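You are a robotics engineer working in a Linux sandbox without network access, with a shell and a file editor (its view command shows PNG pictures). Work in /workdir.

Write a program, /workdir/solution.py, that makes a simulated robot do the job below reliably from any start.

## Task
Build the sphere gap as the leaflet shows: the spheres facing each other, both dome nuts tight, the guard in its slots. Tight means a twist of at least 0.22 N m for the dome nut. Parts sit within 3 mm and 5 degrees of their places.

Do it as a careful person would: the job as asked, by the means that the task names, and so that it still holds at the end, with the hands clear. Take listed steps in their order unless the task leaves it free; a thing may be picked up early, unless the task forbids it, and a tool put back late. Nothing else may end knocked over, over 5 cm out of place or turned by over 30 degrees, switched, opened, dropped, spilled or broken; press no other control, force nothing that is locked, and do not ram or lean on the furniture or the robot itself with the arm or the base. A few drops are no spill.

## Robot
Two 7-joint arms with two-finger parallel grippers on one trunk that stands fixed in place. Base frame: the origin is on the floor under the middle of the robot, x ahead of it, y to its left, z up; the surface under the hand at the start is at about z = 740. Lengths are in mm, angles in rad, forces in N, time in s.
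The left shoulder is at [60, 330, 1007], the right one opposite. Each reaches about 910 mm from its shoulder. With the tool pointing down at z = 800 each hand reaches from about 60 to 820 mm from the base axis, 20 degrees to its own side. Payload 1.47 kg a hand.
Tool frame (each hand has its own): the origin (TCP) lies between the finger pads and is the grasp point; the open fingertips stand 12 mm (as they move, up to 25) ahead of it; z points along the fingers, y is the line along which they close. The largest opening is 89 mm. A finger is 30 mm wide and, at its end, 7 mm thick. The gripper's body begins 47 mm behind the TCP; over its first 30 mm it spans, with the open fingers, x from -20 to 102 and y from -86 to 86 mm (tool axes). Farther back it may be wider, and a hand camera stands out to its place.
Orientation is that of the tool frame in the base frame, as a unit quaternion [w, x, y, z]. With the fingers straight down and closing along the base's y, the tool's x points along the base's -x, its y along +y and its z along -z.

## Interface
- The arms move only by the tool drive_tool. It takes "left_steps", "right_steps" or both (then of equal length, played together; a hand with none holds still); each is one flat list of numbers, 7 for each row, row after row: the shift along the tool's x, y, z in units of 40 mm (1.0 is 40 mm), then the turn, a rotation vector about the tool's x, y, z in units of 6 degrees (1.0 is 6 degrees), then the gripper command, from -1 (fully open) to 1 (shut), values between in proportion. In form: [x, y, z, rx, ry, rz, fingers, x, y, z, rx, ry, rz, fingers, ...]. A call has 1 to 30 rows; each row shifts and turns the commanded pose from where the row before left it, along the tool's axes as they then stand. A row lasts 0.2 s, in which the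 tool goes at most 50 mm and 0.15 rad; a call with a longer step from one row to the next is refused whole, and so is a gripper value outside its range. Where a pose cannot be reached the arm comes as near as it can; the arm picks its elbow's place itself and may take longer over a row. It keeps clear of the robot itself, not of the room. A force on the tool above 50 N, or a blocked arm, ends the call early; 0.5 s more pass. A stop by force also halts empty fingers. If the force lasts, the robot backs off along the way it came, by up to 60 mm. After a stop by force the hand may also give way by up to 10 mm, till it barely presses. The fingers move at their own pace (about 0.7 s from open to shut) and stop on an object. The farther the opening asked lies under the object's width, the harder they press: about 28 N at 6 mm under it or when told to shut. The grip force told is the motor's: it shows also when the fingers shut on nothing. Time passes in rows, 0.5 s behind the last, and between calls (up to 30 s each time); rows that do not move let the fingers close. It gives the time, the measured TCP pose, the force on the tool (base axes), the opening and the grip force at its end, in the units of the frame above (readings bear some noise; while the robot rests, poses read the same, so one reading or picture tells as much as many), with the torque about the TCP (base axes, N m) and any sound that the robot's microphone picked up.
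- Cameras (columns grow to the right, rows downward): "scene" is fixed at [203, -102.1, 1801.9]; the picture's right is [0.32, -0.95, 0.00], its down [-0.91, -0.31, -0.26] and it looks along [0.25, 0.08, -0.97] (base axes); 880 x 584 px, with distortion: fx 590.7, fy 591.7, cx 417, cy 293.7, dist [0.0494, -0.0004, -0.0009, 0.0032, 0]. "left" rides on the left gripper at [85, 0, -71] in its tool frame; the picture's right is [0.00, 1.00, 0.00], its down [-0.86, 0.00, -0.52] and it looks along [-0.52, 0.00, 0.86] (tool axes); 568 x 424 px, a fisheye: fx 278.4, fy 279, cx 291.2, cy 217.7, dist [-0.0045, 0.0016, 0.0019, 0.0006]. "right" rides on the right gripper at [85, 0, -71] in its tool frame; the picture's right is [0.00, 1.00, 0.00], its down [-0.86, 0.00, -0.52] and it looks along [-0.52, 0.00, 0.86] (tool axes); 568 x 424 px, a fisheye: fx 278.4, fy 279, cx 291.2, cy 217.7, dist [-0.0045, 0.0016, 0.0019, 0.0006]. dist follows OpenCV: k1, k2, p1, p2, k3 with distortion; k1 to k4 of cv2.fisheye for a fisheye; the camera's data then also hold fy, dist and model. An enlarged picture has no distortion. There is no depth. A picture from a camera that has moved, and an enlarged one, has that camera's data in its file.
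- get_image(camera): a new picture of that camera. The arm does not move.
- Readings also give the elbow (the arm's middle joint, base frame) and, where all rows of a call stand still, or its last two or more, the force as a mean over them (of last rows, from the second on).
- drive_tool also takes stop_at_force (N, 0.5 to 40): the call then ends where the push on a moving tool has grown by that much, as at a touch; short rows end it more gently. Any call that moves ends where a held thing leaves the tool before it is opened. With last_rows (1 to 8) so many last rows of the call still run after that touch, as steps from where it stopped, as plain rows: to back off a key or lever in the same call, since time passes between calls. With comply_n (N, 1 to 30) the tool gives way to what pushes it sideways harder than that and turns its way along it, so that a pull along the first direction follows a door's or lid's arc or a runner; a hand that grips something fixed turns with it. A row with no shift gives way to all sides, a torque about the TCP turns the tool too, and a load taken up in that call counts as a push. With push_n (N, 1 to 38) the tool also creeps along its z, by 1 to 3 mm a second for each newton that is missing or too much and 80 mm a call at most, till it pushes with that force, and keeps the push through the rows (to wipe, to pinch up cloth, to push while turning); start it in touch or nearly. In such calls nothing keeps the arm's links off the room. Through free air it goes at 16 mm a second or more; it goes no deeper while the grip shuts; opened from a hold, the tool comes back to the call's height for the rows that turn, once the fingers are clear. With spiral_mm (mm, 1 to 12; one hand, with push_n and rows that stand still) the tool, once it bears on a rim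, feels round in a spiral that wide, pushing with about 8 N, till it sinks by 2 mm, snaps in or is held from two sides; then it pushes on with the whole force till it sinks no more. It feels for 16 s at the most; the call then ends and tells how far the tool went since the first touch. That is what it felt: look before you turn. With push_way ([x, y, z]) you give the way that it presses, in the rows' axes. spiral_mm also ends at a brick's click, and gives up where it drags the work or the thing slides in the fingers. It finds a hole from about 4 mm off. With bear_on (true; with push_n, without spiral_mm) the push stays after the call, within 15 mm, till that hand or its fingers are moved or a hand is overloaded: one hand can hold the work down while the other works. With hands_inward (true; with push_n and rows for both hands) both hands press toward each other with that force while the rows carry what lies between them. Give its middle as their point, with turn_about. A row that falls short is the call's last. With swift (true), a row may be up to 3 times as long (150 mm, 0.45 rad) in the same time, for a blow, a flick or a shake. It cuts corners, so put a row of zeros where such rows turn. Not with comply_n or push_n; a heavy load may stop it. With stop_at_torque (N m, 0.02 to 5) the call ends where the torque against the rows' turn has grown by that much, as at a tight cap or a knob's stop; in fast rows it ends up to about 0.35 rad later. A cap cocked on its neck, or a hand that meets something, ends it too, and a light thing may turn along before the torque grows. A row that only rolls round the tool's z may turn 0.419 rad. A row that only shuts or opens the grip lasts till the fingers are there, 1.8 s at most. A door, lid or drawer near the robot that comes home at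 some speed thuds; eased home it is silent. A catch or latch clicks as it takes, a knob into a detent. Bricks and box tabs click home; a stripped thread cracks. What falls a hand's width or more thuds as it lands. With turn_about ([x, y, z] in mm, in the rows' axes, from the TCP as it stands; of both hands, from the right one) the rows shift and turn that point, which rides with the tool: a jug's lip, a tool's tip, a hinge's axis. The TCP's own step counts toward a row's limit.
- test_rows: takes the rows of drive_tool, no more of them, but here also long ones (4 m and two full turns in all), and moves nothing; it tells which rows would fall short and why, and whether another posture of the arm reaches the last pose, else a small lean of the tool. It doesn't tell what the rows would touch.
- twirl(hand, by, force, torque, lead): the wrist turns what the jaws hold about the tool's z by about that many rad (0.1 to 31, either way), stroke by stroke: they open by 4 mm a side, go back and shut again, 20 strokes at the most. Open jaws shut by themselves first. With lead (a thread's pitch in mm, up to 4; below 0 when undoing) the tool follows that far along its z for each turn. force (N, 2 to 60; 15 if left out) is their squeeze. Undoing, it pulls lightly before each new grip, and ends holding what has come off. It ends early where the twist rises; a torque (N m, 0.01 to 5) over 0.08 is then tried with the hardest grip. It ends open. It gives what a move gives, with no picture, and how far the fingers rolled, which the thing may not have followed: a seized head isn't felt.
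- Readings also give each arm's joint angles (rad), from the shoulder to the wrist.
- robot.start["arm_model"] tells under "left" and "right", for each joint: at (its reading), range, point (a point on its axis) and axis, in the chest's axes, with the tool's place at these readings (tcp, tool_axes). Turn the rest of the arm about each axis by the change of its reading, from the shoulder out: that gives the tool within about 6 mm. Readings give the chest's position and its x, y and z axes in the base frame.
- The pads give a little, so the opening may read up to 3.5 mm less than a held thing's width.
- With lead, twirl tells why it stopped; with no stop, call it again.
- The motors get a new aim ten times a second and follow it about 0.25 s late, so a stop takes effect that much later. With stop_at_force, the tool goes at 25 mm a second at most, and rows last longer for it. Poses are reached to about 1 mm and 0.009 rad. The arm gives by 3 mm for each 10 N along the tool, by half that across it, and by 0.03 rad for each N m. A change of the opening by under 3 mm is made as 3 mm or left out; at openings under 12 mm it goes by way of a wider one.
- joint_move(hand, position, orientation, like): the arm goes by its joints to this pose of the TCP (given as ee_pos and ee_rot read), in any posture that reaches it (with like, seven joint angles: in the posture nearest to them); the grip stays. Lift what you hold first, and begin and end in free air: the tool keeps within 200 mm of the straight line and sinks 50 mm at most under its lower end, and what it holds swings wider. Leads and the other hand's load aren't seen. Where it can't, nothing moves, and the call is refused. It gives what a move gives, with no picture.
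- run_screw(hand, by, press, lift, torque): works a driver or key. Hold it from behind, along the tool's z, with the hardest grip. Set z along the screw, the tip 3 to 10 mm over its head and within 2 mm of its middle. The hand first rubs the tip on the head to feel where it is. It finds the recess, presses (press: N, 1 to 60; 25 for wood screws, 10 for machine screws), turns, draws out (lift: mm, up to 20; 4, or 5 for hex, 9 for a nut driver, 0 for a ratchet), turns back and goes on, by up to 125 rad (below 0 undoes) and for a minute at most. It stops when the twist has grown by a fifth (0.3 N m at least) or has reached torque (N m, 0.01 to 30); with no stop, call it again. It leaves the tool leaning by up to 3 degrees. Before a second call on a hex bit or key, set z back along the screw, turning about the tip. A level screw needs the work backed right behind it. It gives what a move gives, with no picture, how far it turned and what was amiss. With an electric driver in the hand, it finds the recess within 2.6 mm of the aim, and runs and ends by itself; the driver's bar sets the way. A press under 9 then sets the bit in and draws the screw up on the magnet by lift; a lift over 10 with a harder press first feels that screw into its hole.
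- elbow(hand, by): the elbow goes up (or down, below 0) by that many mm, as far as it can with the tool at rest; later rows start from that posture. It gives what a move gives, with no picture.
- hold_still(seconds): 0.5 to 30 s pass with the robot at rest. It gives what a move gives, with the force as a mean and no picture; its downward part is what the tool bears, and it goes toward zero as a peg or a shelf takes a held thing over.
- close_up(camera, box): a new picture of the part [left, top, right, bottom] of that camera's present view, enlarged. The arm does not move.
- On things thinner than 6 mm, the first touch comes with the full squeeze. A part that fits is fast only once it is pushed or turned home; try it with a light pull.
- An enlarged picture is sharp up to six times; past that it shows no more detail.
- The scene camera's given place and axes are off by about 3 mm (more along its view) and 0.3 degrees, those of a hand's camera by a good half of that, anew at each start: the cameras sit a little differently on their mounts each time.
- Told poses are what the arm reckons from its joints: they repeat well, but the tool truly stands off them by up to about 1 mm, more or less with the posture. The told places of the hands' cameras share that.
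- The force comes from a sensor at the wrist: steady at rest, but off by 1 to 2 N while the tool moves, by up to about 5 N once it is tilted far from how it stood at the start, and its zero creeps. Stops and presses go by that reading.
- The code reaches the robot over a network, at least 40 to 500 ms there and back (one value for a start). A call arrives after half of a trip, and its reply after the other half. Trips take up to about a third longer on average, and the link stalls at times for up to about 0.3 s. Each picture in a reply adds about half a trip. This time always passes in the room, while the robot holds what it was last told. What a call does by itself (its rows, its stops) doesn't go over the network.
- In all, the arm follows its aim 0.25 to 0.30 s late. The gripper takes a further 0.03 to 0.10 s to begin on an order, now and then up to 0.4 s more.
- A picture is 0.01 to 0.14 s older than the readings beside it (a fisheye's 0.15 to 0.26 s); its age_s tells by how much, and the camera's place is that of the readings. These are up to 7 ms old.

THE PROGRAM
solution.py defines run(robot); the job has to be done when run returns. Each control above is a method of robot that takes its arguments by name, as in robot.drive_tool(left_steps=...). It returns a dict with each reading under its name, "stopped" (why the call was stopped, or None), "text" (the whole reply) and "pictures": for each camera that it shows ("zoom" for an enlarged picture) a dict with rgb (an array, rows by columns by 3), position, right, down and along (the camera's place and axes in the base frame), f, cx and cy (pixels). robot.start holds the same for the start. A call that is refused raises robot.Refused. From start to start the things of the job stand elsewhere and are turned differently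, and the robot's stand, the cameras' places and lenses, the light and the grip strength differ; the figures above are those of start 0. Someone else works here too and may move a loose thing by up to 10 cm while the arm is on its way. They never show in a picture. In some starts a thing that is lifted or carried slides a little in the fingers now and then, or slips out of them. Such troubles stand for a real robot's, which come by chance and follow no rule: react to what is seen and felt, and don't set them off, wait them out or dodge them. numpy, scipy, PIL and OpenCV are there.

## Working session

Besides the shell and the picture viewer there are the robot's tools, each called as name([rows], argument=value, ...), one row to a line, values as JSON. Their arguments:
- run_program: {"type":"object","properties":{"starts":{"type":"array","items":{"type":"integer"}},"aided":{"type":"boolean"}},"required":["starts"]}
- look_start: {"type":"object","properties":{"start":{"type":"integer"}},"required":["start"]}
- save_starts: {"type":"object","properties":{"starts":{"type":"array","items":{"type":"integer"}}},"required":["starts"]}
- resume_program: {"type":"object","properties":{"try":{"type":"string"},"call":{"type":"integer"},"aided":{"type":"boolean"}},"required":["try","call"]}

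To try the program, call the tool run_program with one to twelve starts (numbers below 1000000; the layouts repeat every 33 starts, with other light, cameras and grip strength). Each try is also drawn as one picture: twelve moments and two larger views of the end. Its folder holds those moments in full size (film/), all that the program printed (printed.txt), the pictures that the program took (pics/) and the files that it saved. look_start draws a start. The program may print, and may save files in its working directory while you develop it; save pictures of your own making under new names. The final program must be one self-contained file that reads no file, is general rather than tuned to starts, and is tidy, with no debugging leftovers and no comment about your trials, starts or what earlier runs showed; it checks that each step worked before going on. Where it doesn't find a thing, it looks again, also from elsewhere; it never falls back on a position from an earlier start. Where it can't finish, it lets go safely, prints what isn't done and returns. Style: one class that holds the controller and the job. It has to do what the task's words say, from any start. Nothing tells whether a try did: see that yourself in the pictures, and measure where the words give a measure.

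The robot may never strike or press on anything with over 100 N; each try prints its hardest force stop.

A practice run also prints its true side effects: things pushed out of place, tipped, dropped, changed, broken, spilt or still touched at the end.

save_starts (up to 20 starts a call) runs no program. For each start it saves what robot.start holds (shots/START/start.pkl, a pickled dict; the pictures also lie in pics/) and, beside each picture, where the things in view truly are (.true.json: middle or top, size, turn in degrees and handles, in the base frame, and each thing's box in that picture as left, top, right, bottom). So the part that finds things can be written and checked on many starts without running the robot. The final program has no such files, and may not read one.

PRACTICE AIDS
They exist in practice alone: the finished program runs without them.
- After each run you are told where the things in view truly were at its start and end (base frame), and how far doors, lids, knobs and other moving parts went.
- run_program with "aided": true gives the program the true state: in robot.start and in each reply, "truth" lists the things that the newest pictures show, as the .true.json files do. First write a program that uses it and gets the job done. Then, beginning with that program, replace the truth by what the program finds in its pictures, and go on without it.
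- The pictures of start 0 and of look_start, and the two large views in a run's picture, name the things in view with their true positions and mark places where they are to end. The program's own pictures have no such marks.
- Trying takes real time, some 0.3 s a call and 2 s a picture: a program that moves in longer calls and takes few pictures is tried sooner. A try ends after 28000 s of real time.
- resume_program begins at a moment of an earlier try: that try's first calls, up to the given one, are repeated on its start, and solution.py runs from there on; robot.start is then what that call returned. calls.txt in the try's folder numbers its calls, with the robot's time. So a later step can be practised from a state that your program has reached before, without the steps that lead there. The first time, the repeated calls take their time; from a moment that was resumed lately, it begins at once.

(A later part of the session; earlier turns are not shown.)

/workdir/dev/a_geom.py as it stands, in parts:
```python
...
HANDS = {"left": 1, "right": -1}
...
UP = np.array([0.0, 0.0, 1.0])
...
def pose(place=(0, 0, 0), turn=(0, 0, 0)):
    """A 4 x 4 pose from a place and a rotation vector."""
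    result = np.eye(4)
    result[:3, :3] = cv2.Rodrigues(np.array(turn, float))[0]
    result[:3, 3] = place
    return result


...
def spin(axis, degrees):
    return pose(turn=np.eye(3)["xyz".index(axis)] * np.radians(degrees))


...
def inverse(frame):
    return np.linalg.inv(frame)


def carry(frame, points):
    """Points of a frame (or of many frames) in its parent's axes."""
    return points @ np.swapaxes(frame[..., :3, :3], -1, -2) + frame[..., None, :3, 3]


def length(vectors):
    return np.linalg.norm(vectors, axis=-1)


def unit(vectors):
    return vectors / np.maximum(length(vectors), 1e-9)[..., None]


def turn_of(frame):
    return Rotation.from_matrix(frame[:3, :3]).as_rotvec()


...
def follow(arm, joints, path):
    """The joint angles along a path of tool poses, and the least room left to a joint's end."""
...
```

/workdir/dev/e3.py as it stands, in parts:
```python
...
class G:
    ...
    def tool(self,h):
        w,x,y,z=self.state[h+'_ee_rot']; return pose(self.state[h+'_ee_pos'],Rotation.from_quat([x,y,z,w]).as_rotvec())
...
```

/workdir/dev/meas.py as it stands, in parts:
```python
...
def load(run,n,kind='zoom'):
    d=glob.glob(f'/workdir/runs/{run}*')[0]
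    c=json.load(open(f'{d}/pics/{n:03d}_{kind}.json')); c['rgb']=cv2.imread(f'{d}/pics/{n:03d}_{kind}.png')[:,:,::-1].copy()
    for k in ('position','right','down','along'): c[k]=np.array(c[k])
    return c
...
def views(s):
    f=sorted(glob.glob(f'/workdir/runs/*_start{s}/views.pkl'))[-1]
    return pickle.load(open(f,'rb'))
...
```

View /workdir/pics/a.png

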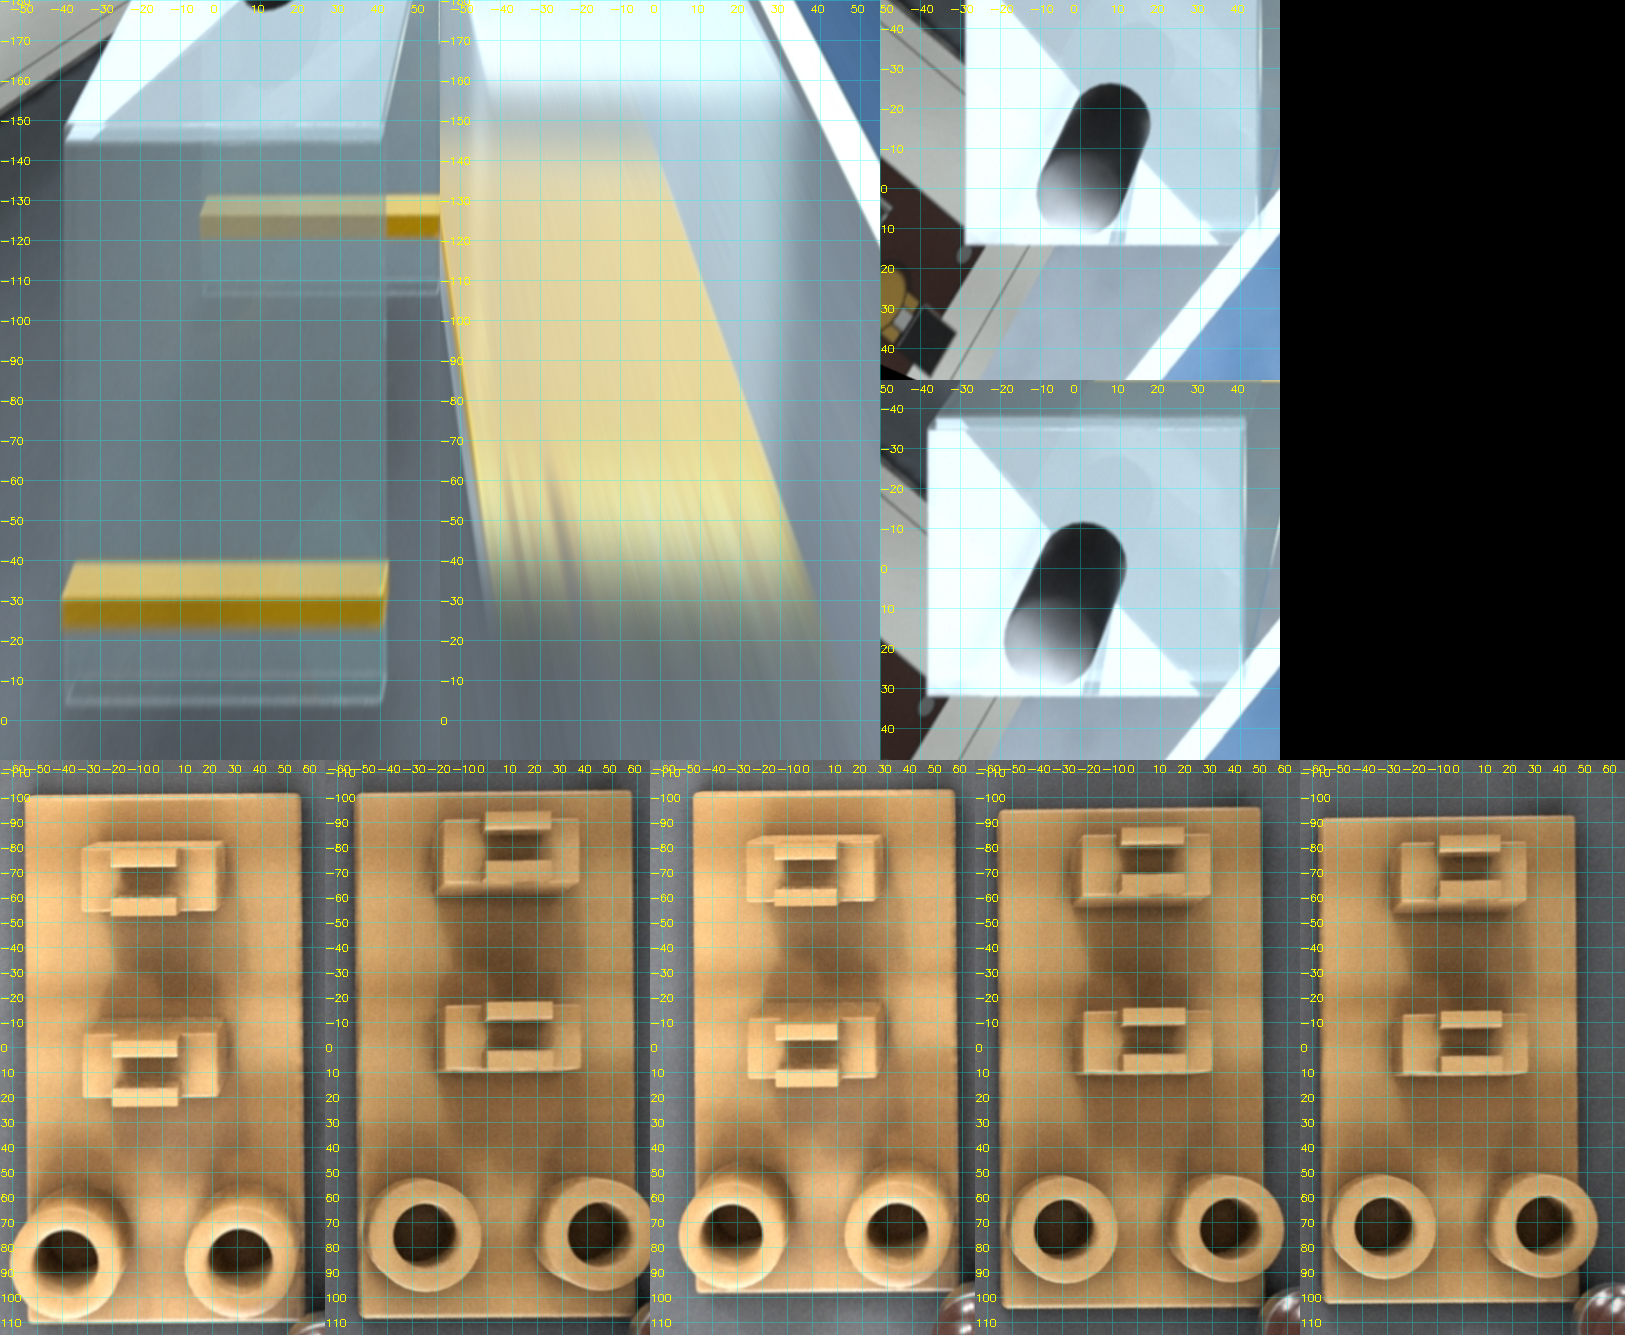

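```bash
cd /workdir
cat > dev/b_model.py <<'E'


# ---------------------------------------------------------------- shapes

def block(paint, x, y, z, role="solid"):
    """A box between the given limits. Roles: solid, clear (see-through), mark (only its rim
    shows) and bulk (takes room, shows no edge)."""
    limits = np.array([(-side, side) if np.isscalar(side) else side for side in (x, y, z)], float)
    return Record(paint=paint, role=role, middle=limits.mean(1), half=np.ptp(limits, axis=1) / 2,
                  round=np.zeros(3, bool))


def drum(paint, radius, z, x=0.0, y=0.0, role="solid"):
    piece = block(paint, (x - radius, x + radius), (y - radius, y + radius), z, role)
    piece.round[:2] = True
    return piece


def ball(paint, radius, z):
    piece = drum(paint, radius, z)
    piece.round[:] = True
    return piece


def packed(pieces):
    return Record(**{key: np.array([getattr(piece, key) for piece in pieces]).reshape(-1, 3)
                     for key in ("middle", "half", "round")})


def distance(solids, points):
    """How far points lie outside a set of solids."""
    offsets = np.abs(points[..., None, :] - solids.middle)
    beyond = np.where(solids.round, -1e3, offsets - solids.half)
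    radial = (length(offsets / solids.half * solids.round) - 1) * solids.half[:, 0]
    beyond[..., 0] = np.where(solids.round[:, 0], radial, beyond[..., 0])
    return (length(np.maximum(beyond, 0)) + np.minimum(beyond.max(-1), 0)).min(-1)


def hidden(solids, points, eye, grow=-0.4):
    """Which points the solids hide from the eye."""
    half = np.maximum(solids.half + grow, 0.05)
    start = (points[:, None] - solids.middle) / half
    way = (eye - points)[:, None] / half + 1e-9
    ends = np.stack([(-1 - start) / way, (1 - start) / way])
    near, far = ends.min(0).max(-1), ends.max(0).min(-1)
    a = (way * way * solids.round).sum(-1) + 1e-12
    b = (start * way * solids.round).sum(-1) / a
    root = b * b - ((start * start * solids.round).sum(-1) - 1) / a
    span = np.sqrt(np.maximum(root, 0))
    return ((np.maximum(near, np.maximum(-b - span, 0)) < np.minimum(far, np.minimum(span - b, 1)))
            & (root > 0)).any(1)


def subdivided(line, scale, spacing):
    steps = np.ceil(length(np.diff(line, axis=0) * scale) / spacing).astype(int)
    return np.concatenate([np.linspace(a, b, n, endpoint=False)
                           for a, b, n in zip(line, line[1:], steps)] + [line[-1:]])


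def facets(piece, spacing):
    """A piece's surface as small facets (place, normal, area) and the edges between them
    (place, direction, the normals at both sides, length)."""
    if piece.round[0]:
        angles = np.linspace(0, 2 * np.pi, 4 * int(4 + piece.half[0] / 2) + 1)
        ring = np.c_[np.cos(angles), np.sin(angles)]
    else:
        corners = np.array([(1, 1), (-1, 1), (-1, -1), (1, -1), (1, 1)], float)
        ring = subdivided(corners, piece.half[:2], spacing)
    if piece.round[2]:
        angles = np.linspace(0.01, np.pi - 0.01, 29)
        side = np.c_[np.sin(angles), -np.cos(angles)]
    else:
        corners = np.array([(0.01, -1), (1, -1), (1, 1), (0.01, 1)])
        side = subdivided(corners, (piece.half[:2].max(), piece.half[2]), spacing)
    grid = np.dstack([side[:, None, :1] * ring, np.tile(side[:, 1:], len(ring))])
    grid = grid * piece.half + piece.middle
    normals = np.cross(grid[:-1, 1:] - grid[1:, :-1], grid[1:, 1:] - grid[:-1, :-1])
    middles = (grid[:-1, :-1] + grid[1:, 1:] + grid[:-1, 1:] + grid[1:, :-1]) / 4
    faces = np.dstack([middles, unit(normals), length(normals) / 2]).reshape(-1, 7)
    normals = unit(normals)
    edges = np.concatenate([
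        np.dstack([(a + b) / 2, unit(b - a), one, other, length(b - a)]).reshape(-1, 13)
        for a, b, one, other in (
            (grid[1:-1, :-1], grid[1:-1, 1:], normals[:-1], normals[1:]),
            (grid[:-1, :-1], grid[1:, :-1], np.roll(normals, 1, axis=1), normals))])
    return faces, edges[(edges[:, 6:9] * edges[:, 9:12]).sum(1) < 0.9999]


def shape(pieces, spacing=2.5):
    """A rigid thing: its solids, samples of its surface and its edges."""
    solids = packed([piece for piece in pieces if piece.role != "mark"])
    opaque = packed([piece for piece in pieces if piece.role in ("solid", "bulk")])
    faces, edges = [], []
    for piece in pieces:
        skin, rims = facets(piece, spacing)
        if piece.role == "mark":
            rims = rims[rims[:, 2] > piece.middle[2] + piece.half[2] - 1e-6]
            rims[:, 6:12] = np.r_[UP, UP]
        else:
            skin = skin[distance(solids, skin[:, :3] + 0.3 * skin[:, 3:6]) > 0]
            faces.append(np.c_[skin, np.full(len(skin), PAINTS.index(piece.paint))])
            rims = rims[distance(solids, rims[:, :3] + 0.2 * (rims[:, 6:9] + rims[:, 9:12])) > 0.05]
        if piece.role != "bulk":
            edges.append(np.c_[rims, np.full((len(rims), 2), (PAINTS.index(piece.paint),
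                                                             piece.role != "solid"))])
    faces, edges = np.concatenate(faces), np.concatenate(edges)
    cells = np.unique(np.round(faces[:, :3] / (1.4 * spacing)), axis=0, return_index=True)[1]
    faces = faces[cells]
    sharp = ((edges[:, 6:9] * edges[:, 9:12]).sum(1) < 0.5) | (edges[:, 14] > 0)
    return Record(solids=solids, opaque=opaque, skin=faces[:, :3], normals=faces[:, 3:6],
                  paints=faces[:, 7].astype(int), edges=edges[:, :3], along=edges[:, 3:6],
                  sides=edges[:, 6:12].reshape(-1, 2, 3), weights=edges[:, 12], sharp=sharp,
                  edge_paints=edges[:, 13].astype(int), through=edges[:, 14] > 0)


# ---------------------------------------------------------------- the kit, in mm

PAINTS = ("table", "brass", "copper", "wood", "plate", "steel", "black", "paper", "glass")
SOCKET_X, SOCKET_TOP, SLOT_Y, SLOT_TOP = 75.0, 32.0, 32.0, 23.0
SADDLE_TOP, STUD_TOP, ROD_RADIUS = 104.0, 124.0, 5.0

SHAPES = {
    "base": shape(
        [block("plate", 120, 54, (0, 14))]
        + [piece for side in (1, -1) for piece in (
            drum("steel", 20, (14, SOCKET_TOP), side * SOCKET_X),
            block("black", side * SOCKET_X + np.array([-8.5, 8.5]), 8.5, (20, SOCKET_TOP), "mark"),
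            block("steel", 45, side * SLOT_Y + np.array([-6.8, 6.8]), (14, SLOT_TOP)),
            drum("steel", 5.5, (14, 15), side * 110, 44),
            drum("steel", 5.5, (14, 15), side * 110, -44))]),
    "post": shape(
        [block("steel", 8, 8, (0, 18)), drum("steel", 18, (18, 27)),
         drum("plate", 13, (27, 92), role="bulk"), block("brass", 26, 11, (92, SADDLE_TOP)),
         drum("brass", 10, (SADDLE_TOP, STUD_TOP), role="bulk")]
        + [drum("plate", 18.7, (28.7 + 13 * shed, 30.3 + 13 * shed)) for shed in range(5)], 2),
    "electrode": shape(
        [drum("black", 12, (-61, -29)), drum("steel", ROD_RADIUS, (-29, 27)),
         drum("steel", 7, (27, 32)), ball("copper", 20, (30, 70))], 2),
    "nut": shape([drum("brass", 16.8, (0, 14)), ball("brass", 16.3, (4, 24))], 2),
    "guard": shape(
        [block("glass", 40, 34, (146, 150), "clear"), drum("black", 11, (150, 168))]
        + [piece for side in (1, -1) for piece in (
            block("glass", 40, side * SLOT_Y + np.array([-2, 2]), (0, 146), "clear"),
            block("brass", 40.2, side * SLOT_Y + np.array([-2.2, 2.2]), (20, 28)))], 3),
    "holder": shape(
        [block("wood", 55, 105, (0, 10)), drum("wood", 21, (10, 32), 32, 74),
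         drum("wood", 21, (10, 32), -32, 74)]
        + [piece for y in (-70, 0) for piece in (
            block("wood", 26, (y - 12.5, y + 12.5), (10, 32)),
            block("wood", 12.5, (y - 12.5, y - 6.5), (32, 40)),
            block("wood", 12.5, (y + 6.5, y + 12.5), (32, 40)))], 3),
}
E
cat > dev/c_see.py <<'E'


# ---------------------------------------------------------------- pictures

def pixels(view, points):
    """Where points of the base frame show in a view."""
    local = (points - view.camera[:3, 3]) @ view.camera[:3, :3]
    if view.lens is None:
        flat = local[..., :2] / np.maximum(local[..., 2:], 1.0)
    else:
        angle = np.arctan2(length(local[..., :2]), local[..., 2])
        bent = angle * np.polyval(np.r_[view.lens[::-1], 1], angle ** 2)
        flat = unit(local[..., :2]) * bent[..., None]
    return flat * view.focus + view.centre


def sampled(image, places):
    """The image's values at pixel places; zero outside it."""
    flat = places.reshape(-1, 2).astype(np.float32)
    rows = np.pad(flat, ((0, -len(flat) % 512), (0, 0))).reshape(-1, 512, 2)
    values = cv2.remap(image, rows, None, cv2.INTER_LINEAR)
    return values.reshape(-1, *image.shape[2:])[:len(flat)].reshape(places.shape[:-1] + image.shape[2:])


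def in_sight(view, points, others=()):
    """Which points lie in the picture, hidden neither by the hand nor by other things."""
    eye = view.camera[:3, 3]
    free = sampled(view.valid, pixels(view, points)) > 0.99
    for solids, frame, grow in [(view.hand, view.tool, 1.5)] + [
            (thing.shape.opaque, thing.frame, 0.0) for thing in others]:
        back = inverse(frame)
        free[free] = ~hidden(solids, carry(back, points[free]), carry(back, eye[None]), grow)
    return free


def outline(model, frame, view, others=()):
    """The edges of a thing that a view shows: indices, places and directions across them."""
    eye = carry(inverse(frame), view.camera[None, :3, 3])
    rays = unit(eye - model.edges)
    facing = np.einsum("nsk,nk->ns", model.sides, rays) > 0
    rim = facing[:, 0] != facing[:, 1]
    index = np.flatnonzero(rim | (model.sharp & facing[:, 0]))
    outward = model.sides[index].sum(1)
    lifted = model.edges[index] + UP * 2.5 * model.through[index, None]
    keep = ~hidden(model.opaque, lifted, eye)
    keep[keep] = in_sight(view, carry(frame, model.edges[index[keep]]), others)
    index, outward = index[keep], outward[keep]
    rays = rays[index]
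    along = np.where(model.sharp[index, None], model.along[index], np.cross(outward, rays))
    across = np.cross(along, rays)
    weights = model.weights[index] * np.where(model.sharp[index], length(across), 0.8)
    across = unit(across) * np.where((across * outward).sum(1) < 0, -1, 1)[:, None]
    return Record(index=index, places=carry(frame, model.edges[index]), rim=rim[index],
                  across=across @ frame[:3, :3].T, weights=weights)


def edge_marks(model, frame, view, others, reach):
    """Looks across each edge of a thing for the steps in the picture, up to reach mm away."""
    line = outline(model, frame, view, others)
    middle = pixels(view, line.places)
    step = pixels(view, line.places + line.across) - middle
    line.grain = 1 / np.maximum(length(step), 1e-3)
    if not len(middle):
        return None
    count = int(np.clip(reach / np.median(line.grain), 3, 45)) + 2
    offsets = np.arange(-count, count + 1.0)
    step = unit(step)
    places = middle[:, None] + offsets[:, None] * step[:, None]
    beside = step[:, None, ::-1] * (-1.5, 1.5)
    tones = sum(sampled(view.tones, places + k * beside) for k in (-1, 0, 1)) / 3
    slope = length(tones[:, 2:] - tones[:, :-2])
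    slope *= sampled(view.valid, places[:, 1:-1]) > 0.99
    low, peak, high = slope[:, :-2], slope[:, 1:-1], slope[:, 2:]
    crest = (peak > low) & (peak >= high)
    shift = np.clip((high - low) / (2 * (2 * peak - low - high) + 1e-9), -0.5, 0.5)
    line.offsets = (offsets[2:-2] + shift) * line.grain[:, None]
    line.strength = crest * peak ** 2 / (peak ** 2 + view.faint ** 2)
    return line


def pulled(line, moved, width):
    """Where the nearby steps draw each edge, and how firmly."""
    gaps = line.offsets - moved[:, None]
    width = np.hypot(width, 0.7 * line.grain)[:, None]
    pull = line.strength ** 2 * np.exp(-0.5 * (gaps / width) ** 2)
    total = pull.sum(1)
    return (pull * gaps).sum(1) / (total + 1e-9), total / (total + 0.25)


def levers(line, frame):
    """How far each edge moves across itself for a small shift and turn of a frame."""
    arms = (line.places - frame[:3, 3]) @ frame[:3, :3]
    across = line.across @ frame[:3, :3]
    return np.c_[across, np.cross(arms, across)]


def fitted(model, frame, views, others=(), reach=6.0, slack=(10, 10, 10, 0.2, 0.2, 0.2), pivot=None):
    """Moves a thing till its edges lie on the pictures' steps. The slack says how far it may
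    shift and turn along the axes of the pivot. Gives the pose and the share of edges met."""
    pivot = frame if pivot is None else pivot
    held, stiff = inverse(pivot) @ frame, np.diag(1 / np.array(slack, float) ** 2)
    total, met = np.zeros(6), 0.0
    for span in (reach, reach / 2, min(reach / 3, 2.0)):
        now = pivot @ pose(total[:3], total[3:])
        lines = [line for line in (edge_marks(model, now @ held, view, others, span)
                                   for view in views) if line]
        if not lines:
            return frame, 0.0
        gains, change = [levers(line, now) for line in lines], np.zeros(6)
        for width in np.geomspace(span / 2, span / 6, 6):
            matrix, drive = stiff.copy(), -stiff @ (total + change)
            for line, gain in zip(lines, gains):
                gaps, line.firm = pulled(line, gain @ change, width)
                weights = line.firm * line.weights / (4 * (0.25 + line.grain ** 2))
                matrix += gain.T @ (gain * weights[:, None])
                drive += gain.T @ (weights * gaps)
            change += np.linalg.solve(matrix, drive)
        total += change
        met = sum(line.firm @ line.weights for line in lines) / sum(line.weights.sum() for line in lines)
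    return pivot @ pose(total[:3], total[3:]) @ held, met


# ---------------------------------------------------------------- the hand

def tip_lead(opening):
    """How far the fingertips stand ahead of the TCP."""
    return float(np.interp(opening, (0, 22, 34, 50, 70, 89), (25.1, 25.4, 24.8, 23, 19, 12.3)))


def hand_pieces(opening):
    """The gripper in its tool frame: the two pads first, the camera and its stalk last."""
    inner, tip = opening / 2, tip_lead(opening)
    knee_y = np.interp(opening, (0, 34, 89), (53, 69, 87))
    knee_z = np.interp(opening, (0, 34, 89), (-33, -42, -60))
    fingers = [block("black", x, sorted(side * np.array(y)), z) for x, y, z in (
        (16, (inner, inner + 7), (tip - 40, tip)),
        (8, (inner + 5, inner + 14.5), (tip - 45, tip - 8.5)),
        (14, (inner + 1, inner + 20), (-50, tip - 40)),
        (10, (inner + 15, inner + 36), (-70, tip - 50)),
        (8, (45, knee_y), (-90, knee_z))) for side in (1, -1)]
    return fingers + [
        block("paper", (-19, 31), 53, (-85, -47)), block("paper", (-30, 37), 53, (-150, -85)),
        block("black", (-57, -30), 18, (-122, -81)), drum("paper", 40, (-300, -150)),
        block("black", (35, 80), 6, (-128, -88)), block("black", (74, 112), 15, (-101, -65))]


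def make_view(picture, tool, opening):
    camera = pose(picture["position"])
    axes = np.array([picture[key] for key in ("right", "down", "along")], float).T
    camera[:3, :3] = Rotation.from_matrix(axes).as_matrix()
    rgb = np.asarray(picture["rgb"], np.float32)
    wide = picture.get("model") == "fisheye"
    logs = np.log(cv2.GaussianBlur(rgb, (0, 0), 0.7) + 12)
    tones = np.dstack([logs.mean(2), 1.5 * (logs[..., 0] - logs[..., 1]), 1.2 * (logs[..., 1] - logs[..., 2])])
    valid = np.zeros(rgb.shape[:2], np.float32)
    valid[2:-2, 2:-2] = 1
    centre = np.array([picture["cx"], picture["cy"]], float)
    if wide:
        valid *= length(np.dstack(np.mgrid[:len(valid), :valid.shape[1]][::-1]) - centre) < 280
    slopes = length(tones[2:] - tones[:-2])
    return Record(camera=camera, told=camera, tool=tool, hand=packed(hand_pieces(opening)[:-2]),
                  focus=np.array([picture["f"], picture.get("fy", picture["f"])]), centre=centre,
                  lens=np.array(picture["dist"]) if wide else None, tones=tones, valid=valid,
                  faint=0.04 + 2 * float(np.median(slopes)), rgb=picture["rgb"])
E
cat > dev/lib.py <<'E'
import glob,pickle,time,os,sys
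for _f in sorted(glob.glob('/workdir/dev/[a-z]_*.py')): exec(compile(open(_f).read(),_f,'exec'))
np.set_printoptions(precision=2,suppress=True,linewidth=170)
def load(s):
    V=pickle.load(open(sorted(glob.glob(f'/workdir/runs/*_start{s}/views.pkl'))[-1],'rb'))
    out=[]
    for p in V:
        v=make_view(p,p['tool'],p['opening']); v.tag=p['tag']; v.side=p['hand']; out.append(v)
    T={}
    for p in V:
        for t in p['truth']: T[(t['name'],tuple(t['centre']))]=t
    return out,list(T.values())
def draw(view,things,others=(),scale=1):
    im=cv2.resize(np.ascontiguousarray(view.rgb),None,fx=scale,fy=scale,interpolation=cv2.INTER_CUBIC)
    for m,F in things:
        l=outline(m,F,view,others)
        for p,r in zip((pixels(view,l.places)+0.5)*scale-0.5,l.rim): cv2.circle(im,(int(p[0]*16),int(p[1]*16)),12,(0,255,0) if r else (0,255,255),-1,cv2.LINE_AA,4)
    return im
def sheet(ims,cols=3,f='/workdir/pics/a.png',size=None):
    if size: ims=[cv2.resize(i,None,fx=size/max(i.shape),fy=size/max(i.shape),interpolation=cv2.INTER_AREA) for i in ims]
    H=max(i.shape[0] for i in ims); W=max(i.shape[1] for i in ims)
    S=np.zeros((H*((len(ims)+cols-1)//cols),W*cols,3),np.uint8)
    for k,i in enumerate(ims): S[H*(k//cols):H*(k//cols)+i.shape[0],W*(k%cols):W*(k%cols)+i.shape[1]]=i
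    cv2.imwrite(f,S[:,:,::-1])
NAMES={'electrode post':'post','sphere electrode':'electrode','dome nut':'nut','spark guard':'guard','electrode holder':'holder'}
MID={'post':62,'electrode':4.5,'nut':12,'guard':84,'holder':20}
def truth_frames(t):
    k=NAMES[t['name']]; B=pose(t['centre'])@spin('z',t['yaw']); c=pose((0,0,-MID[k]))
    if k=='electrode': return [B@spin('y',90-p)@c for p in (4,-4,0,-12,12,-20,20)]
    if k=='post' and t['tilt']>3: return [B@spin('y',r)@spin('x',s*t['tilt'])@c for s in (1,-1) for r in (0,15,-15)]
    return [B@c]
STARTS=[99,103,104,108,112,113,117,119,121,126,130]
E
cat > dev/t1.py <<'E'
from lib import *
V,T=load(99)
print({k:(len(m.skin),len(m.edges)) for k,m in SHAPES.items()})
Z=[v for v in V if v.tag=='base']
t=time.time(); B,q=fitted(SHAPES['base'],pose((538,-10,740))@spin('z',90),Z); print(B[:3,3],np.degrees(turn_of(B)),q,time.time()-t)
things=[(SHAPES['base'],B)]
for t in T:
    if t['name'] not in NAMES: continue
    k=NAMES[t['name']]; Z=[v for v in V if v.tag==t['name']]
    r=max((fitted(SHAPES[k],F,Z) for F in truth_frames(t)),key=lambda r:r[1]); things.append((SHAPES[k],r[0]))
    print(k,t['centre'],carry(r[0],np.array([[0,0,MID[k]]])),r[0][:3,2],r[1])
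sel=[V[i] for i in (2,4,5,6,7,8,9,30,31)]
sheet([draw(v,things) for v in sel])
E
cd dev; python3 t1.py
```

```text
{'base': (5634, 2040), 'post': (2122, 1372), 'electrode': (1350, 4192), 'nut': (498, 1680), 'guard': (3716, 1270), 'holder': (3775, 1796)}
[540.1  -10.41 740.53] [-0.07  0.62 89.8 ] 0.4917443268567111 0.12992429733276367
post [708.0, 260.0, 759.0] [[709.81 259.6  757.96]] [0.89 0.46 0.02] 0.5722300282788716
electrode [395.0, 152.0, 757.0] [[394.28 151.25 755.5 ]] [-0.16 -0.99  0.07] 0.5100384007913883
post [419.0, 15.0, 802.0] [[418.56  13.98 801.33]] [-0. -0.  1.] 0.5178584516139797
electrode [571.0, 95.0, 764.0] [[571.24  94.15 762.57]] [ 0.99 -0.13 -0.06] 0.5668587170279537
guard [527.0, -224.0, 824.0] [[ 527.03 -224.28  826.37]] [-0. -0.  1.] 0.4545186190371276
nut [466.0, -130.0, 752.0] [[ 466.71 -128.9   754.3 ]] [ 0.02 -0.02  1.  ] 0.5349410879347178
nut [367.0, -114.0, 752.0] [[ 366.62 -113.5   755.17]] [-0.15 -0.09  0.98] 0.46737162824695155
holder [529.0, 216.0, 760.0] [[525.93 214.67 757.67]] [-0.04 -0.03  1.  ] 0.40263535667663747
```

View /workdir/pics/a.png

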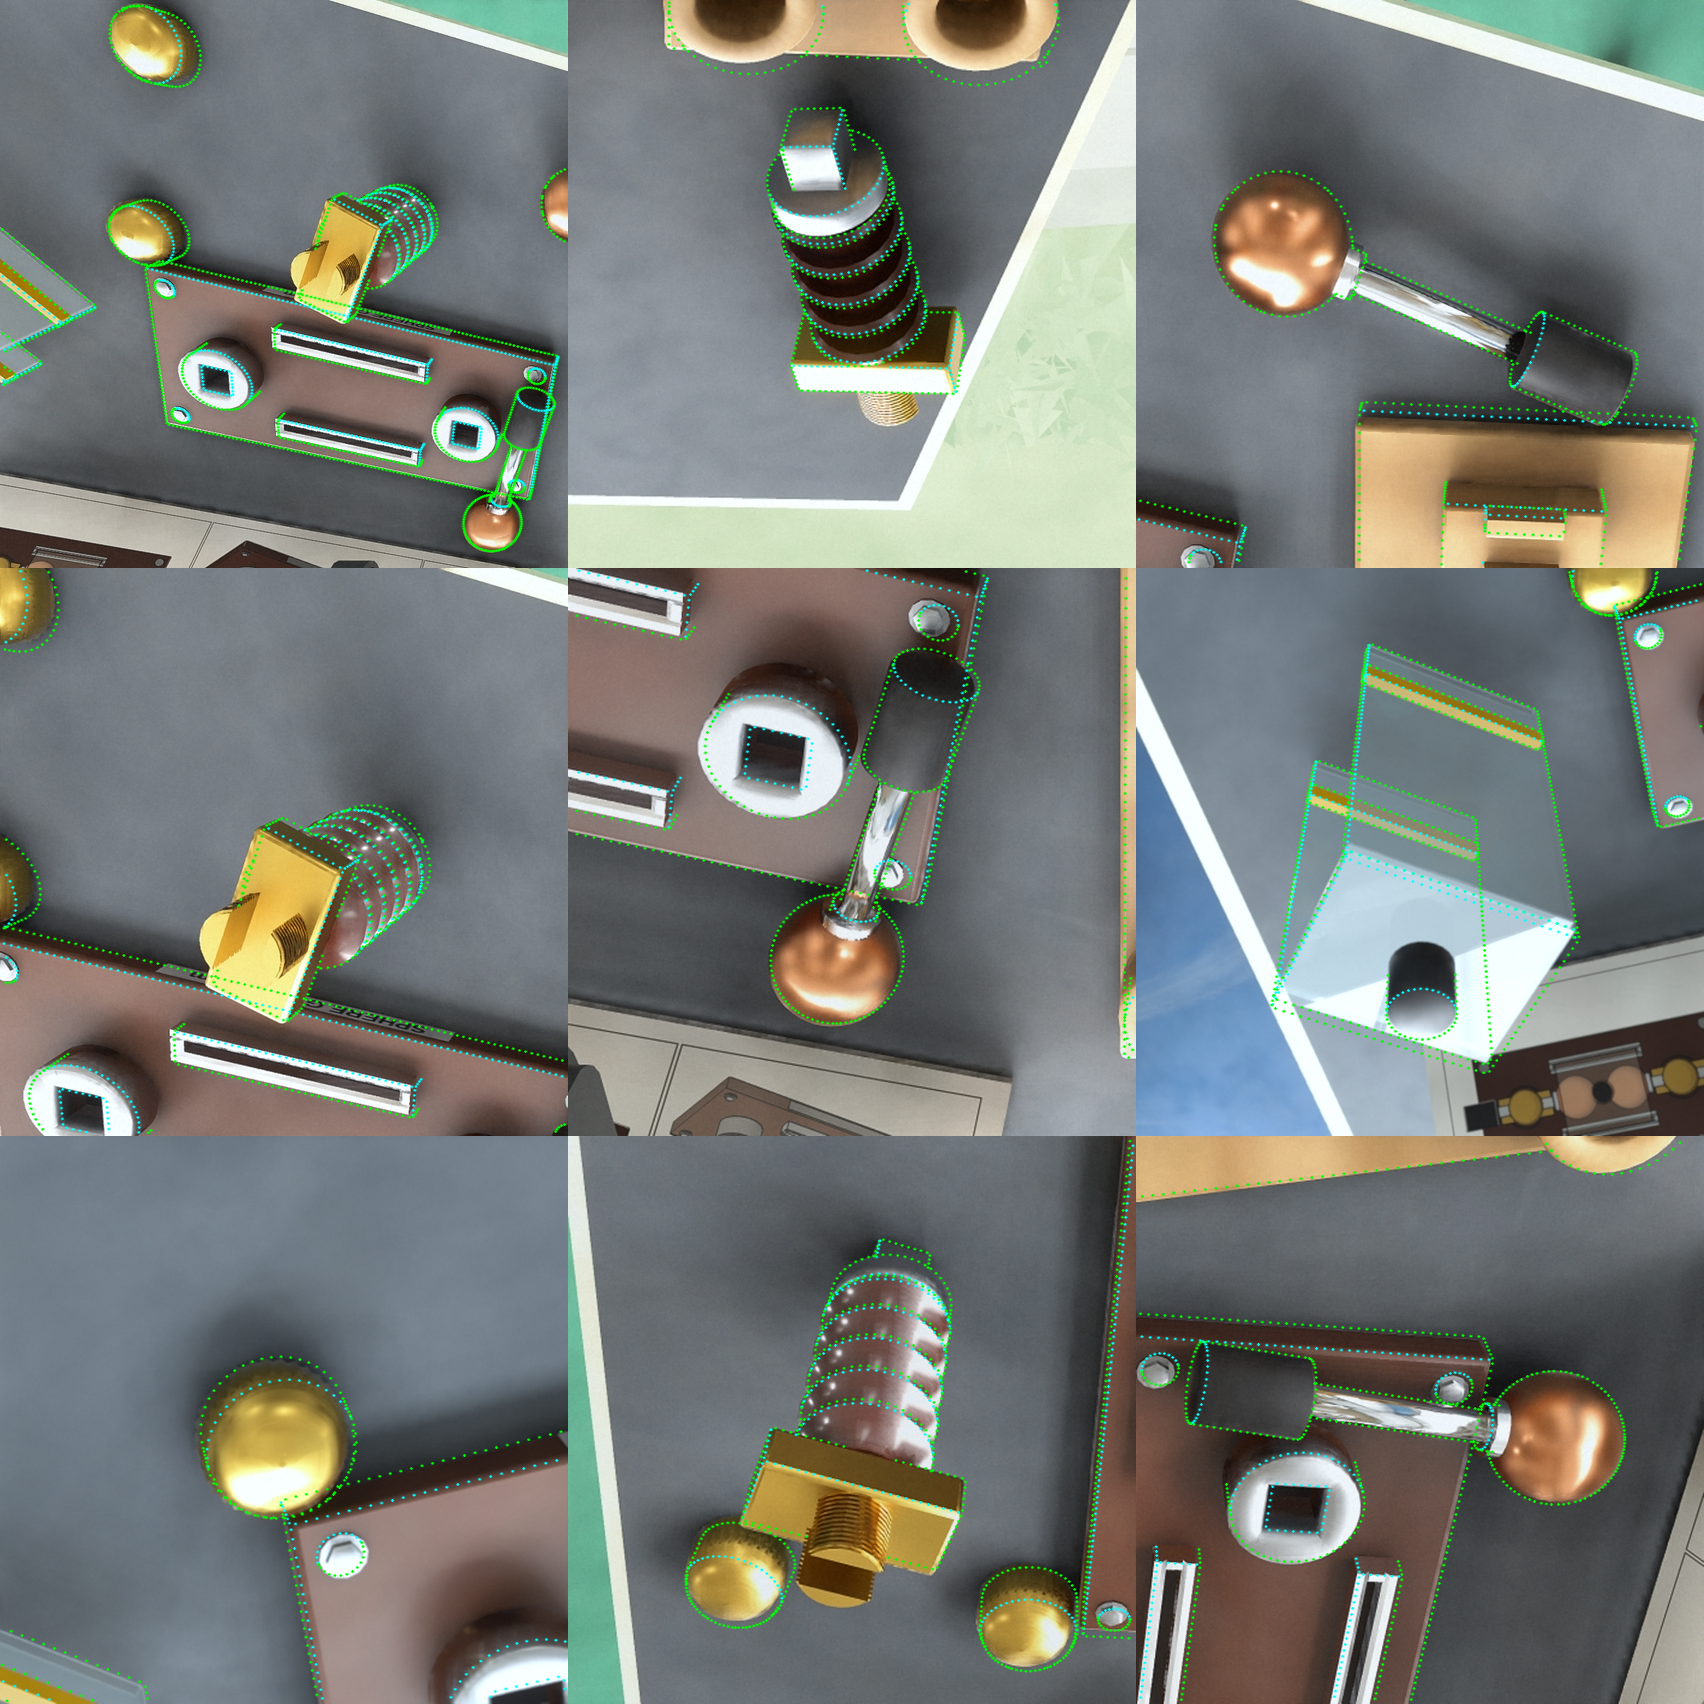

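```bash
cd /workdir/dev; python3 - <<'E'
s=open('b_model.py').read()
s=s.replace("""            edges.append(np.c_[rims, np.full((len(rims), 2), (PAINTS.index(piece.paint),
                                                             piece.role != "solid"))])""","""            edges.append(np.c_[rims, np.full((len(rims), 3), (PAINTS.index(piece.paint),
                                                             piece.role == "mark", number))])""")
s=s.replace("    for piece in pieces:\n        skin","    for number, piece in enumerate(pieces):\n        skin")
s=s.replace("through=edges[:, 14] > 0)","through=edges[:, 14] > 0, piece=edges[:, 15].astype(int), pieces=pieces)")
open('b_model.py','w').write(s)
E
cat > dims.py <<'E'
from lib import *
import sys
if not os.path.exists('init.pkl'):
    init={}
    for s in STARTS:
        V,T=load(s); W=[v for v in V if v.tag in('base','wide')]
        c=(V[0].tool[:3,3]+V[1].tool[:3,3])/2+[110,0,0]
        Z=[v for v in V if v.tag=='base']
        r=max((fitted(SHAPES['base'],pose((c[0]+dx,c[1]+dy,740))@spin('z',90+a),Z[:2],reach=12,slack=(20,20,1,.005,.005,.2)) for dx in (-10,0,10) for dy in (-12,0,12) for a in (-8,0,8)),key=lambda r:r[1])
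        B=fitted(SHAPES['base'],r[0],Z,slack=(20,20,.5,.003,.003,.2))[0]; things=[('base',B)]
        print(s,B[:3,3],np.degrees(turn_of(B))[2],r[1])
        for t in T:
            if t['name'] not in NAMES: continue
            k=NAMES[t['name']]; Z=[v for v in V if v.tag==t['name']]
            r=max((fitted(SHAPES[k],F,Z,reach=4) for F in truth_frames(t)),key=lambda r:r[1]); things.append((k,r[0],t))
        init[s]=(things,{h:np.eye(4) for h in HANDS})
    pickle.dump(init,open('init.pkl','wb'))
init=pickle.load(open('init.pkl','rb'))
off={};n=0
for k,m in SHAPES.items():
    if k in NAMES.values() or k=='base': off[k]=n; n+=6*len(m.pieces)
ND=n; Hs=np.zeros((ND,ND)); gs=np.zeros(ND)
for s in STARTS:
    V,T=load(s); things,cams=init[s]; things=[list(t) for t in things]
    V=[v for v in V if v.tag!='wide']
    for it,(span,width) in enumerate([(3,1.2),(2.5,0.8),(2,0.6),(2,.5)]):
        for v in V: v.camera=v.told@cams[v.side]
        N=ND+12+6*len(things); H=np.zeros((N,N)); g=np.zeros(N)
        for j,h in enumerate(HANDS):
            sl=slice(ND+6*j,ND+6*j+6); P=np.diag(1/np.array([1.5,1.5,2.5,.003,.003,.003])**2); H[sl,sl]+=P; g[sl]-=P@np.r_[cams[h][:3,3],turn_of(cams[h])]
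        recs=[Record(shape=SHAPES[t[0]],frame=t[1]) for t in things]
        for i,t in enumerate(things):
            k,F=t[:2]; m=SHAPES[k]; sl=np.arange(ND+12+6*i,ND+18+6*i)
            H[sl,sl]+=1/np.array([5,5,5,.1,.1,.1])**2
            if k in('base','nut','guard','holder') or (k=='post' and t[2]['tilt']==0):
                z0=740 if k!='post' else t[2]['centre'][2]-62
                H[sl[2],sl[2]]+=400; g[sl[2]]+=400*(z0-F[2,3]); up=F[:3,:3].T@UP
                for a,e in((3,-up[1]),(4,up[0])): H[sl[a],sl[a]]+=1e7; g[sl[a]]+=1e7*e
            for v in V:
                l=edge_marks(m,F,v,[r for r in recs if r is not recs[i]],span)
                if not l or len(l.index)<30: continue
                gaps,firm=pulled(l,np.zeros(len(l.index)),width); w=firm*l.weights/(4*(0.25+l.grain**2))
                J=np.zeros((len(w),N)); J[:,sl]=levers(l,F); j=list(HANDS).index(v.side); J[:,ND+6*j:ND+6*j+6]=-levers(l,v.camera)
                pc=m.piece[l.index]; mid=np.array([p.middle for p in m.pieces])[pc]; half=np.array([p.half for p in m.pieces])[pc]
                u=(m.edges[l.index]-mid)/half; ac=l.across@F[:3,:3]; r=np.arange(len(w))
                for a in range(3):
                    J[r,off[k]+6*pc+2*a]=ac[:,a]*(1-u[:,a])/2; J[r,off[k]+6*pc+2*a+1]=ac[:,a]*(1+u[:,a])/2
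                nz=np.flatnonzero(np.abs(J).sum(0)); J=J[:,nz]
                H[np.ix_(nz,nz)]+=J.T@(J*w[:,None]); g[nz]+=J.T@(w*gaps)
        d=np.linalg.solve(H[ND:,ND:],g[ND:])
        for j,h in enumerate(HANDS): cams[h]=cams[h]@pose(d[6*j:6*j+3],d[6*j+3:6*j+6])
        for i,t in enumerate(things): t[1]=t[1]@pose(d[12+6*i:15+6*i],d[15+6*i:18+6*i])
    init[s]=(things,cams)
    K=np.linalg.solve(H[ND:,ND:],H[ND:,:ND]); Hs+=H[:ND,:ND]-H[:ND,ND:]@K; gs+=g[:ND]-K.T@g[ND:]
    if '-v' in sys.argv: print(s,[np.r_[c[:3,3],np.degrees(turn_of(c))] for c in cams.values()])
pickle.dump(init,open('init.pkl','wb'))
d=np.linalg.solve(Hs+np.eye(ND)*4,gs)
for k in off:
    if len(sys.argv)>1 and k not in sys.argv and 'all' not in sys.argv: continue
    for i,p in enumerate(SHAPES[k].pieces):
        if p.role=='bulk': continue
        lim=np.c_[p.middle-p.half,p.middle+p.half].ravel()+d[off[k]+6*i:off[k]+6*i+6]
        print(k,p.paint,'x %.1f±%.1f y %.1f±%.1f z %.1f..%.1f'%(lim[:2].mean(),np.ptp(lim[:2])/2,lim[2:4].mean(),np.ptp(lim[2:4])/2,lim[4],lim[5]),' dz',d[off[k]+6*i+4:off[k]+6*i+6].round(1))
E
time python3 dims.py all -v
```

```text
99 [505.5  -10.34 739.1 ] 90.40103366162133 0.1840543331007544
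103 [491.55  87.92 738.4 ] 89.70776491867213 0.5108783250327945
104 [489.07  40.08 737.63] 89.92294009638952 0.6496680945904435
108 [436.78  40.75 740.39] 89.74629886638955 0.5124811882125236
112 [491.18  38.5  739.27] 89.66688352022157 0.458816985070013
113 [540.32  90.31 739.63] 89.85380374677788 0.452287092202097
117 [483.18 -57.24 743.26] 90.07794663883729 0.5232386971063069
119 [439.55  40.41 739.74] 89.83157267561423 0.5877161861915019
121 [488.57 -10.66 741.39] 90.03029928982845 0.5207664827849202
126 [536.32  39.76 738.79] 90.160802381806 0.5266154441448139
130 [489.7  -61.54 741.27] 89.62018988088158 0.6195880041361788
99 [array([-0.01, -0.18,  0.51, -0.09,  0.08,  0.09]), array([ 1.51,  1.78,  1.31,  0.41, -0.14,  0.02])]
103 [array([-0.16, -3.65,  2.02, -0.25, -0.05,  0.07]), array([ 0.2 ,  1.67, -1.18,  0.13,  0.08, -0.15])]
104 [array([-1.7 ,  1.21, -0.88, -0.1 ,  0.14, -0.12]), array([ 1.58,  4.49, -0.31,  0.27, -0.13, -0.17])]
108 [array([ 0.66, -1.4 ,  2.49, -0.2 ,  0.03, -0.29]), array([-0.18,  0.74,  0.8 ,  0.25, -0.05, -0.04])]
112 [array([-0.45, -2.92,  1.07, -0.06,  0.  , -0.06]), array([ 1.25,  0.57,  1.3 ,  0.06, -0.16, -0.07])]
113 [array([-0.68, -0.64, -1.75,  0.04,  0.25, -0.03]), array([ 0.06,  2.79, -2.41,  0.24, -0.19,  0.01])]
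117 [array([-1.34, -0.89, -0.02, -0.14,  0.12, -0.07]), array([ 1.19,  8.74,  0.69,  1.04, -0.2 , -0.08])]
119 [array([-1.42,  0.3 , -2.3 , -0.05,  0.25, -0.2 ]), array([-1.8 ,  3.66, -1.52,  0.18,  0.12, -0.21])]
121 [array([ 0.05,  1.8 ,  1.  ,  0.38,  0.14, -0.03]), array([-0.73,  1.47, -0.63,  0.2 , -0.04,  0.04])]
126 [array([-0.37, -2.25, -1.68, -0.17, -0.05, -0.12]), array([-0.35,  4.14,  0.18,  0.27, -0.05, -0.06])]
130 [array([ 0.76, -0.72,  3.86,  0.06,  0.05, -0.24]), array([ 0.45,  1.46, -0.21,  0.23,  0.02, -0.26])]
base plate x 0.0±119.9 y 0.1±54.2 z 0.3..13.8  dz [ 0.3 -0.2]
base steel x 74.9±20.0 y 0.0±20.0 z 14.1..32.5  dz [0.1 0.5]
base black x 75.0±8.3 y -0.0±8.3 z 20.0..32.4  dz [0.  0.4]
base steel x -0.1±45.1 y 32.0±6.8 z 14.0..23.1  dz [-0.   0.1]
base steel x 109.7±5.4 y 44.0±5.5 z 14.0..15.3  dz [0.  0.3]
base steel x 109.7±5.4 y -44.0±5.5 z 14.0..15.2  dz [0.  0.2]
base steel x -75.0±20.0 y -0.0±20.0 z 14.1..32.7  dz [0.1 0.7]
base black x -75.1±8.3 y -0.1±8.2 z 20.0..32.4  dz [0.  0.4]
base steel x -0.1±45.1 y -31.9±6.8 z 14.0..23.1  dz [0.  0.1]
base steel x -109.5±5.4 y 43.9±5.5 z 14.0..15.3  dz [-0.   0.3]
base steel x -109.5±5.4 y -43.9±5.5 z 14.0..15.4  dz [0.  0.4]
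post steel x -0.0±8.1 y -0.0±8.0 z 0.4..18.0  dz [ 0.4 -0. ]
post steel x -0.0±17.9 y 0.0±17.9 z 18.3..27.0  dz [ 0.3 -0. ]
post brass x 0.0±25.9 y -0.0±11.2 z 92.5..104.5  dz [0.5 0.5]
post plate x 0.0±18.8 y -0.0±18.7 z 28.9..30.2  dz [ 0.2 -0.1]
post plate x 0.0±18.8 y 0.0±18.8 z 42.1..43.5  dz [0.4 0.2]
post plate x 0.0±18.8 y 0.0±18.8 z 55.1..56.5  dz [0.4 0.2]
post plate x 0.0±18.7 y 0.0±18.8 z 68.2..69.5  dz [0.5 0.2]
post plate x 0.0±18.7 y -0.0±18.8 z 81.2..82.6  dz [0.5 0.3]
electrode black x -0.2±11.8 y 0.0±11.8 z -60.9..-29.0  dz [0.1 0. ]
electrode steel x -0.0±4.9 y 0.0±4.7 z -29.0..27.1  dz [0.  0.1]
electrode steel x 0.1±7.1 y -0.1±7.1 z 27.0..32.0  dz [-0.  0.]
electrode copper x 0.1±20.0 y 0.0±19.7 z 30.1..69.7  dz [ 0.1 -0.3]
nut brass x -0.0±16.6 y -0.0±16.6 z 0.4..13.3  dz [ 0.4 -0.7]
nut brass x 0.0±16.0 y 0.0±16.0 z 3.2..24.3  dz [-0.8  0.3]
guard glass x -0.0±40.0 y 0.0±33.9 z 145.5..148.7  dz [-0.5 -1.3]
guard black x 0.0±10.9 y -0.1±10.8 z 150.0..167.7  dz [ 0.  -0.3]
guard glass x 0.0±39.8 y 32.0±1.9 z -0.1..145.7  dz [-0.1 -0.3]
guard brass x 0.0±40.1 y 32.0±2.3 z 20.5..27.8  dz [ 0.5 -0.2]
guard glass x -0.0±39.9 y -32.0±1.9 z -0.1..145.7  dz [-0.1 -0.3]
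guard brass x 0.0±40.2 y -31.9±2.3 z 20.5..27.8  dz [ 0.5 -0.2]
holder wood x -0.0±55.1 y -0.0±105.1 z 0.3..9.2  dz [ 0.3 -0.8]
holder wood x 32.3±21.1 y 73.8±20.9 z 10.1..31.6  dz [ 0.1 -0.4]
holder wood x -32.1±21.0 y 73.9±21.0 z 10.0..31.5  dz [-0.  -0.5]
holder wood x -0.0±25.7 y -70.2±12.5 z 10.0..31.4  dz [-0.  -0.6]
holder wood x -0.0±12.3 y -79.5±2.9 z 30.2..39.9  dz [-1.8 -0.1]
holder wood x -0.0±12.4 y -60.5±2.9 z 31.6..39.9  dz [-0.4 -0.1]
holder wood x 0.0±25.7 y 0.1±12.5 z 10.0..31.6  dz [ 0.  -0.4]
holder wood x -0.1±12.3 y -9.4±2.8 z 31.2..40.0  dz [-0.8 -0. ]
holder wood x -0.0±12.4 y 9.6±2.9 z 31.3..39.9  dz [-0.7 -0.1]
real	1m22.793s
user	1m55.850s
sys	0m0.883s
```

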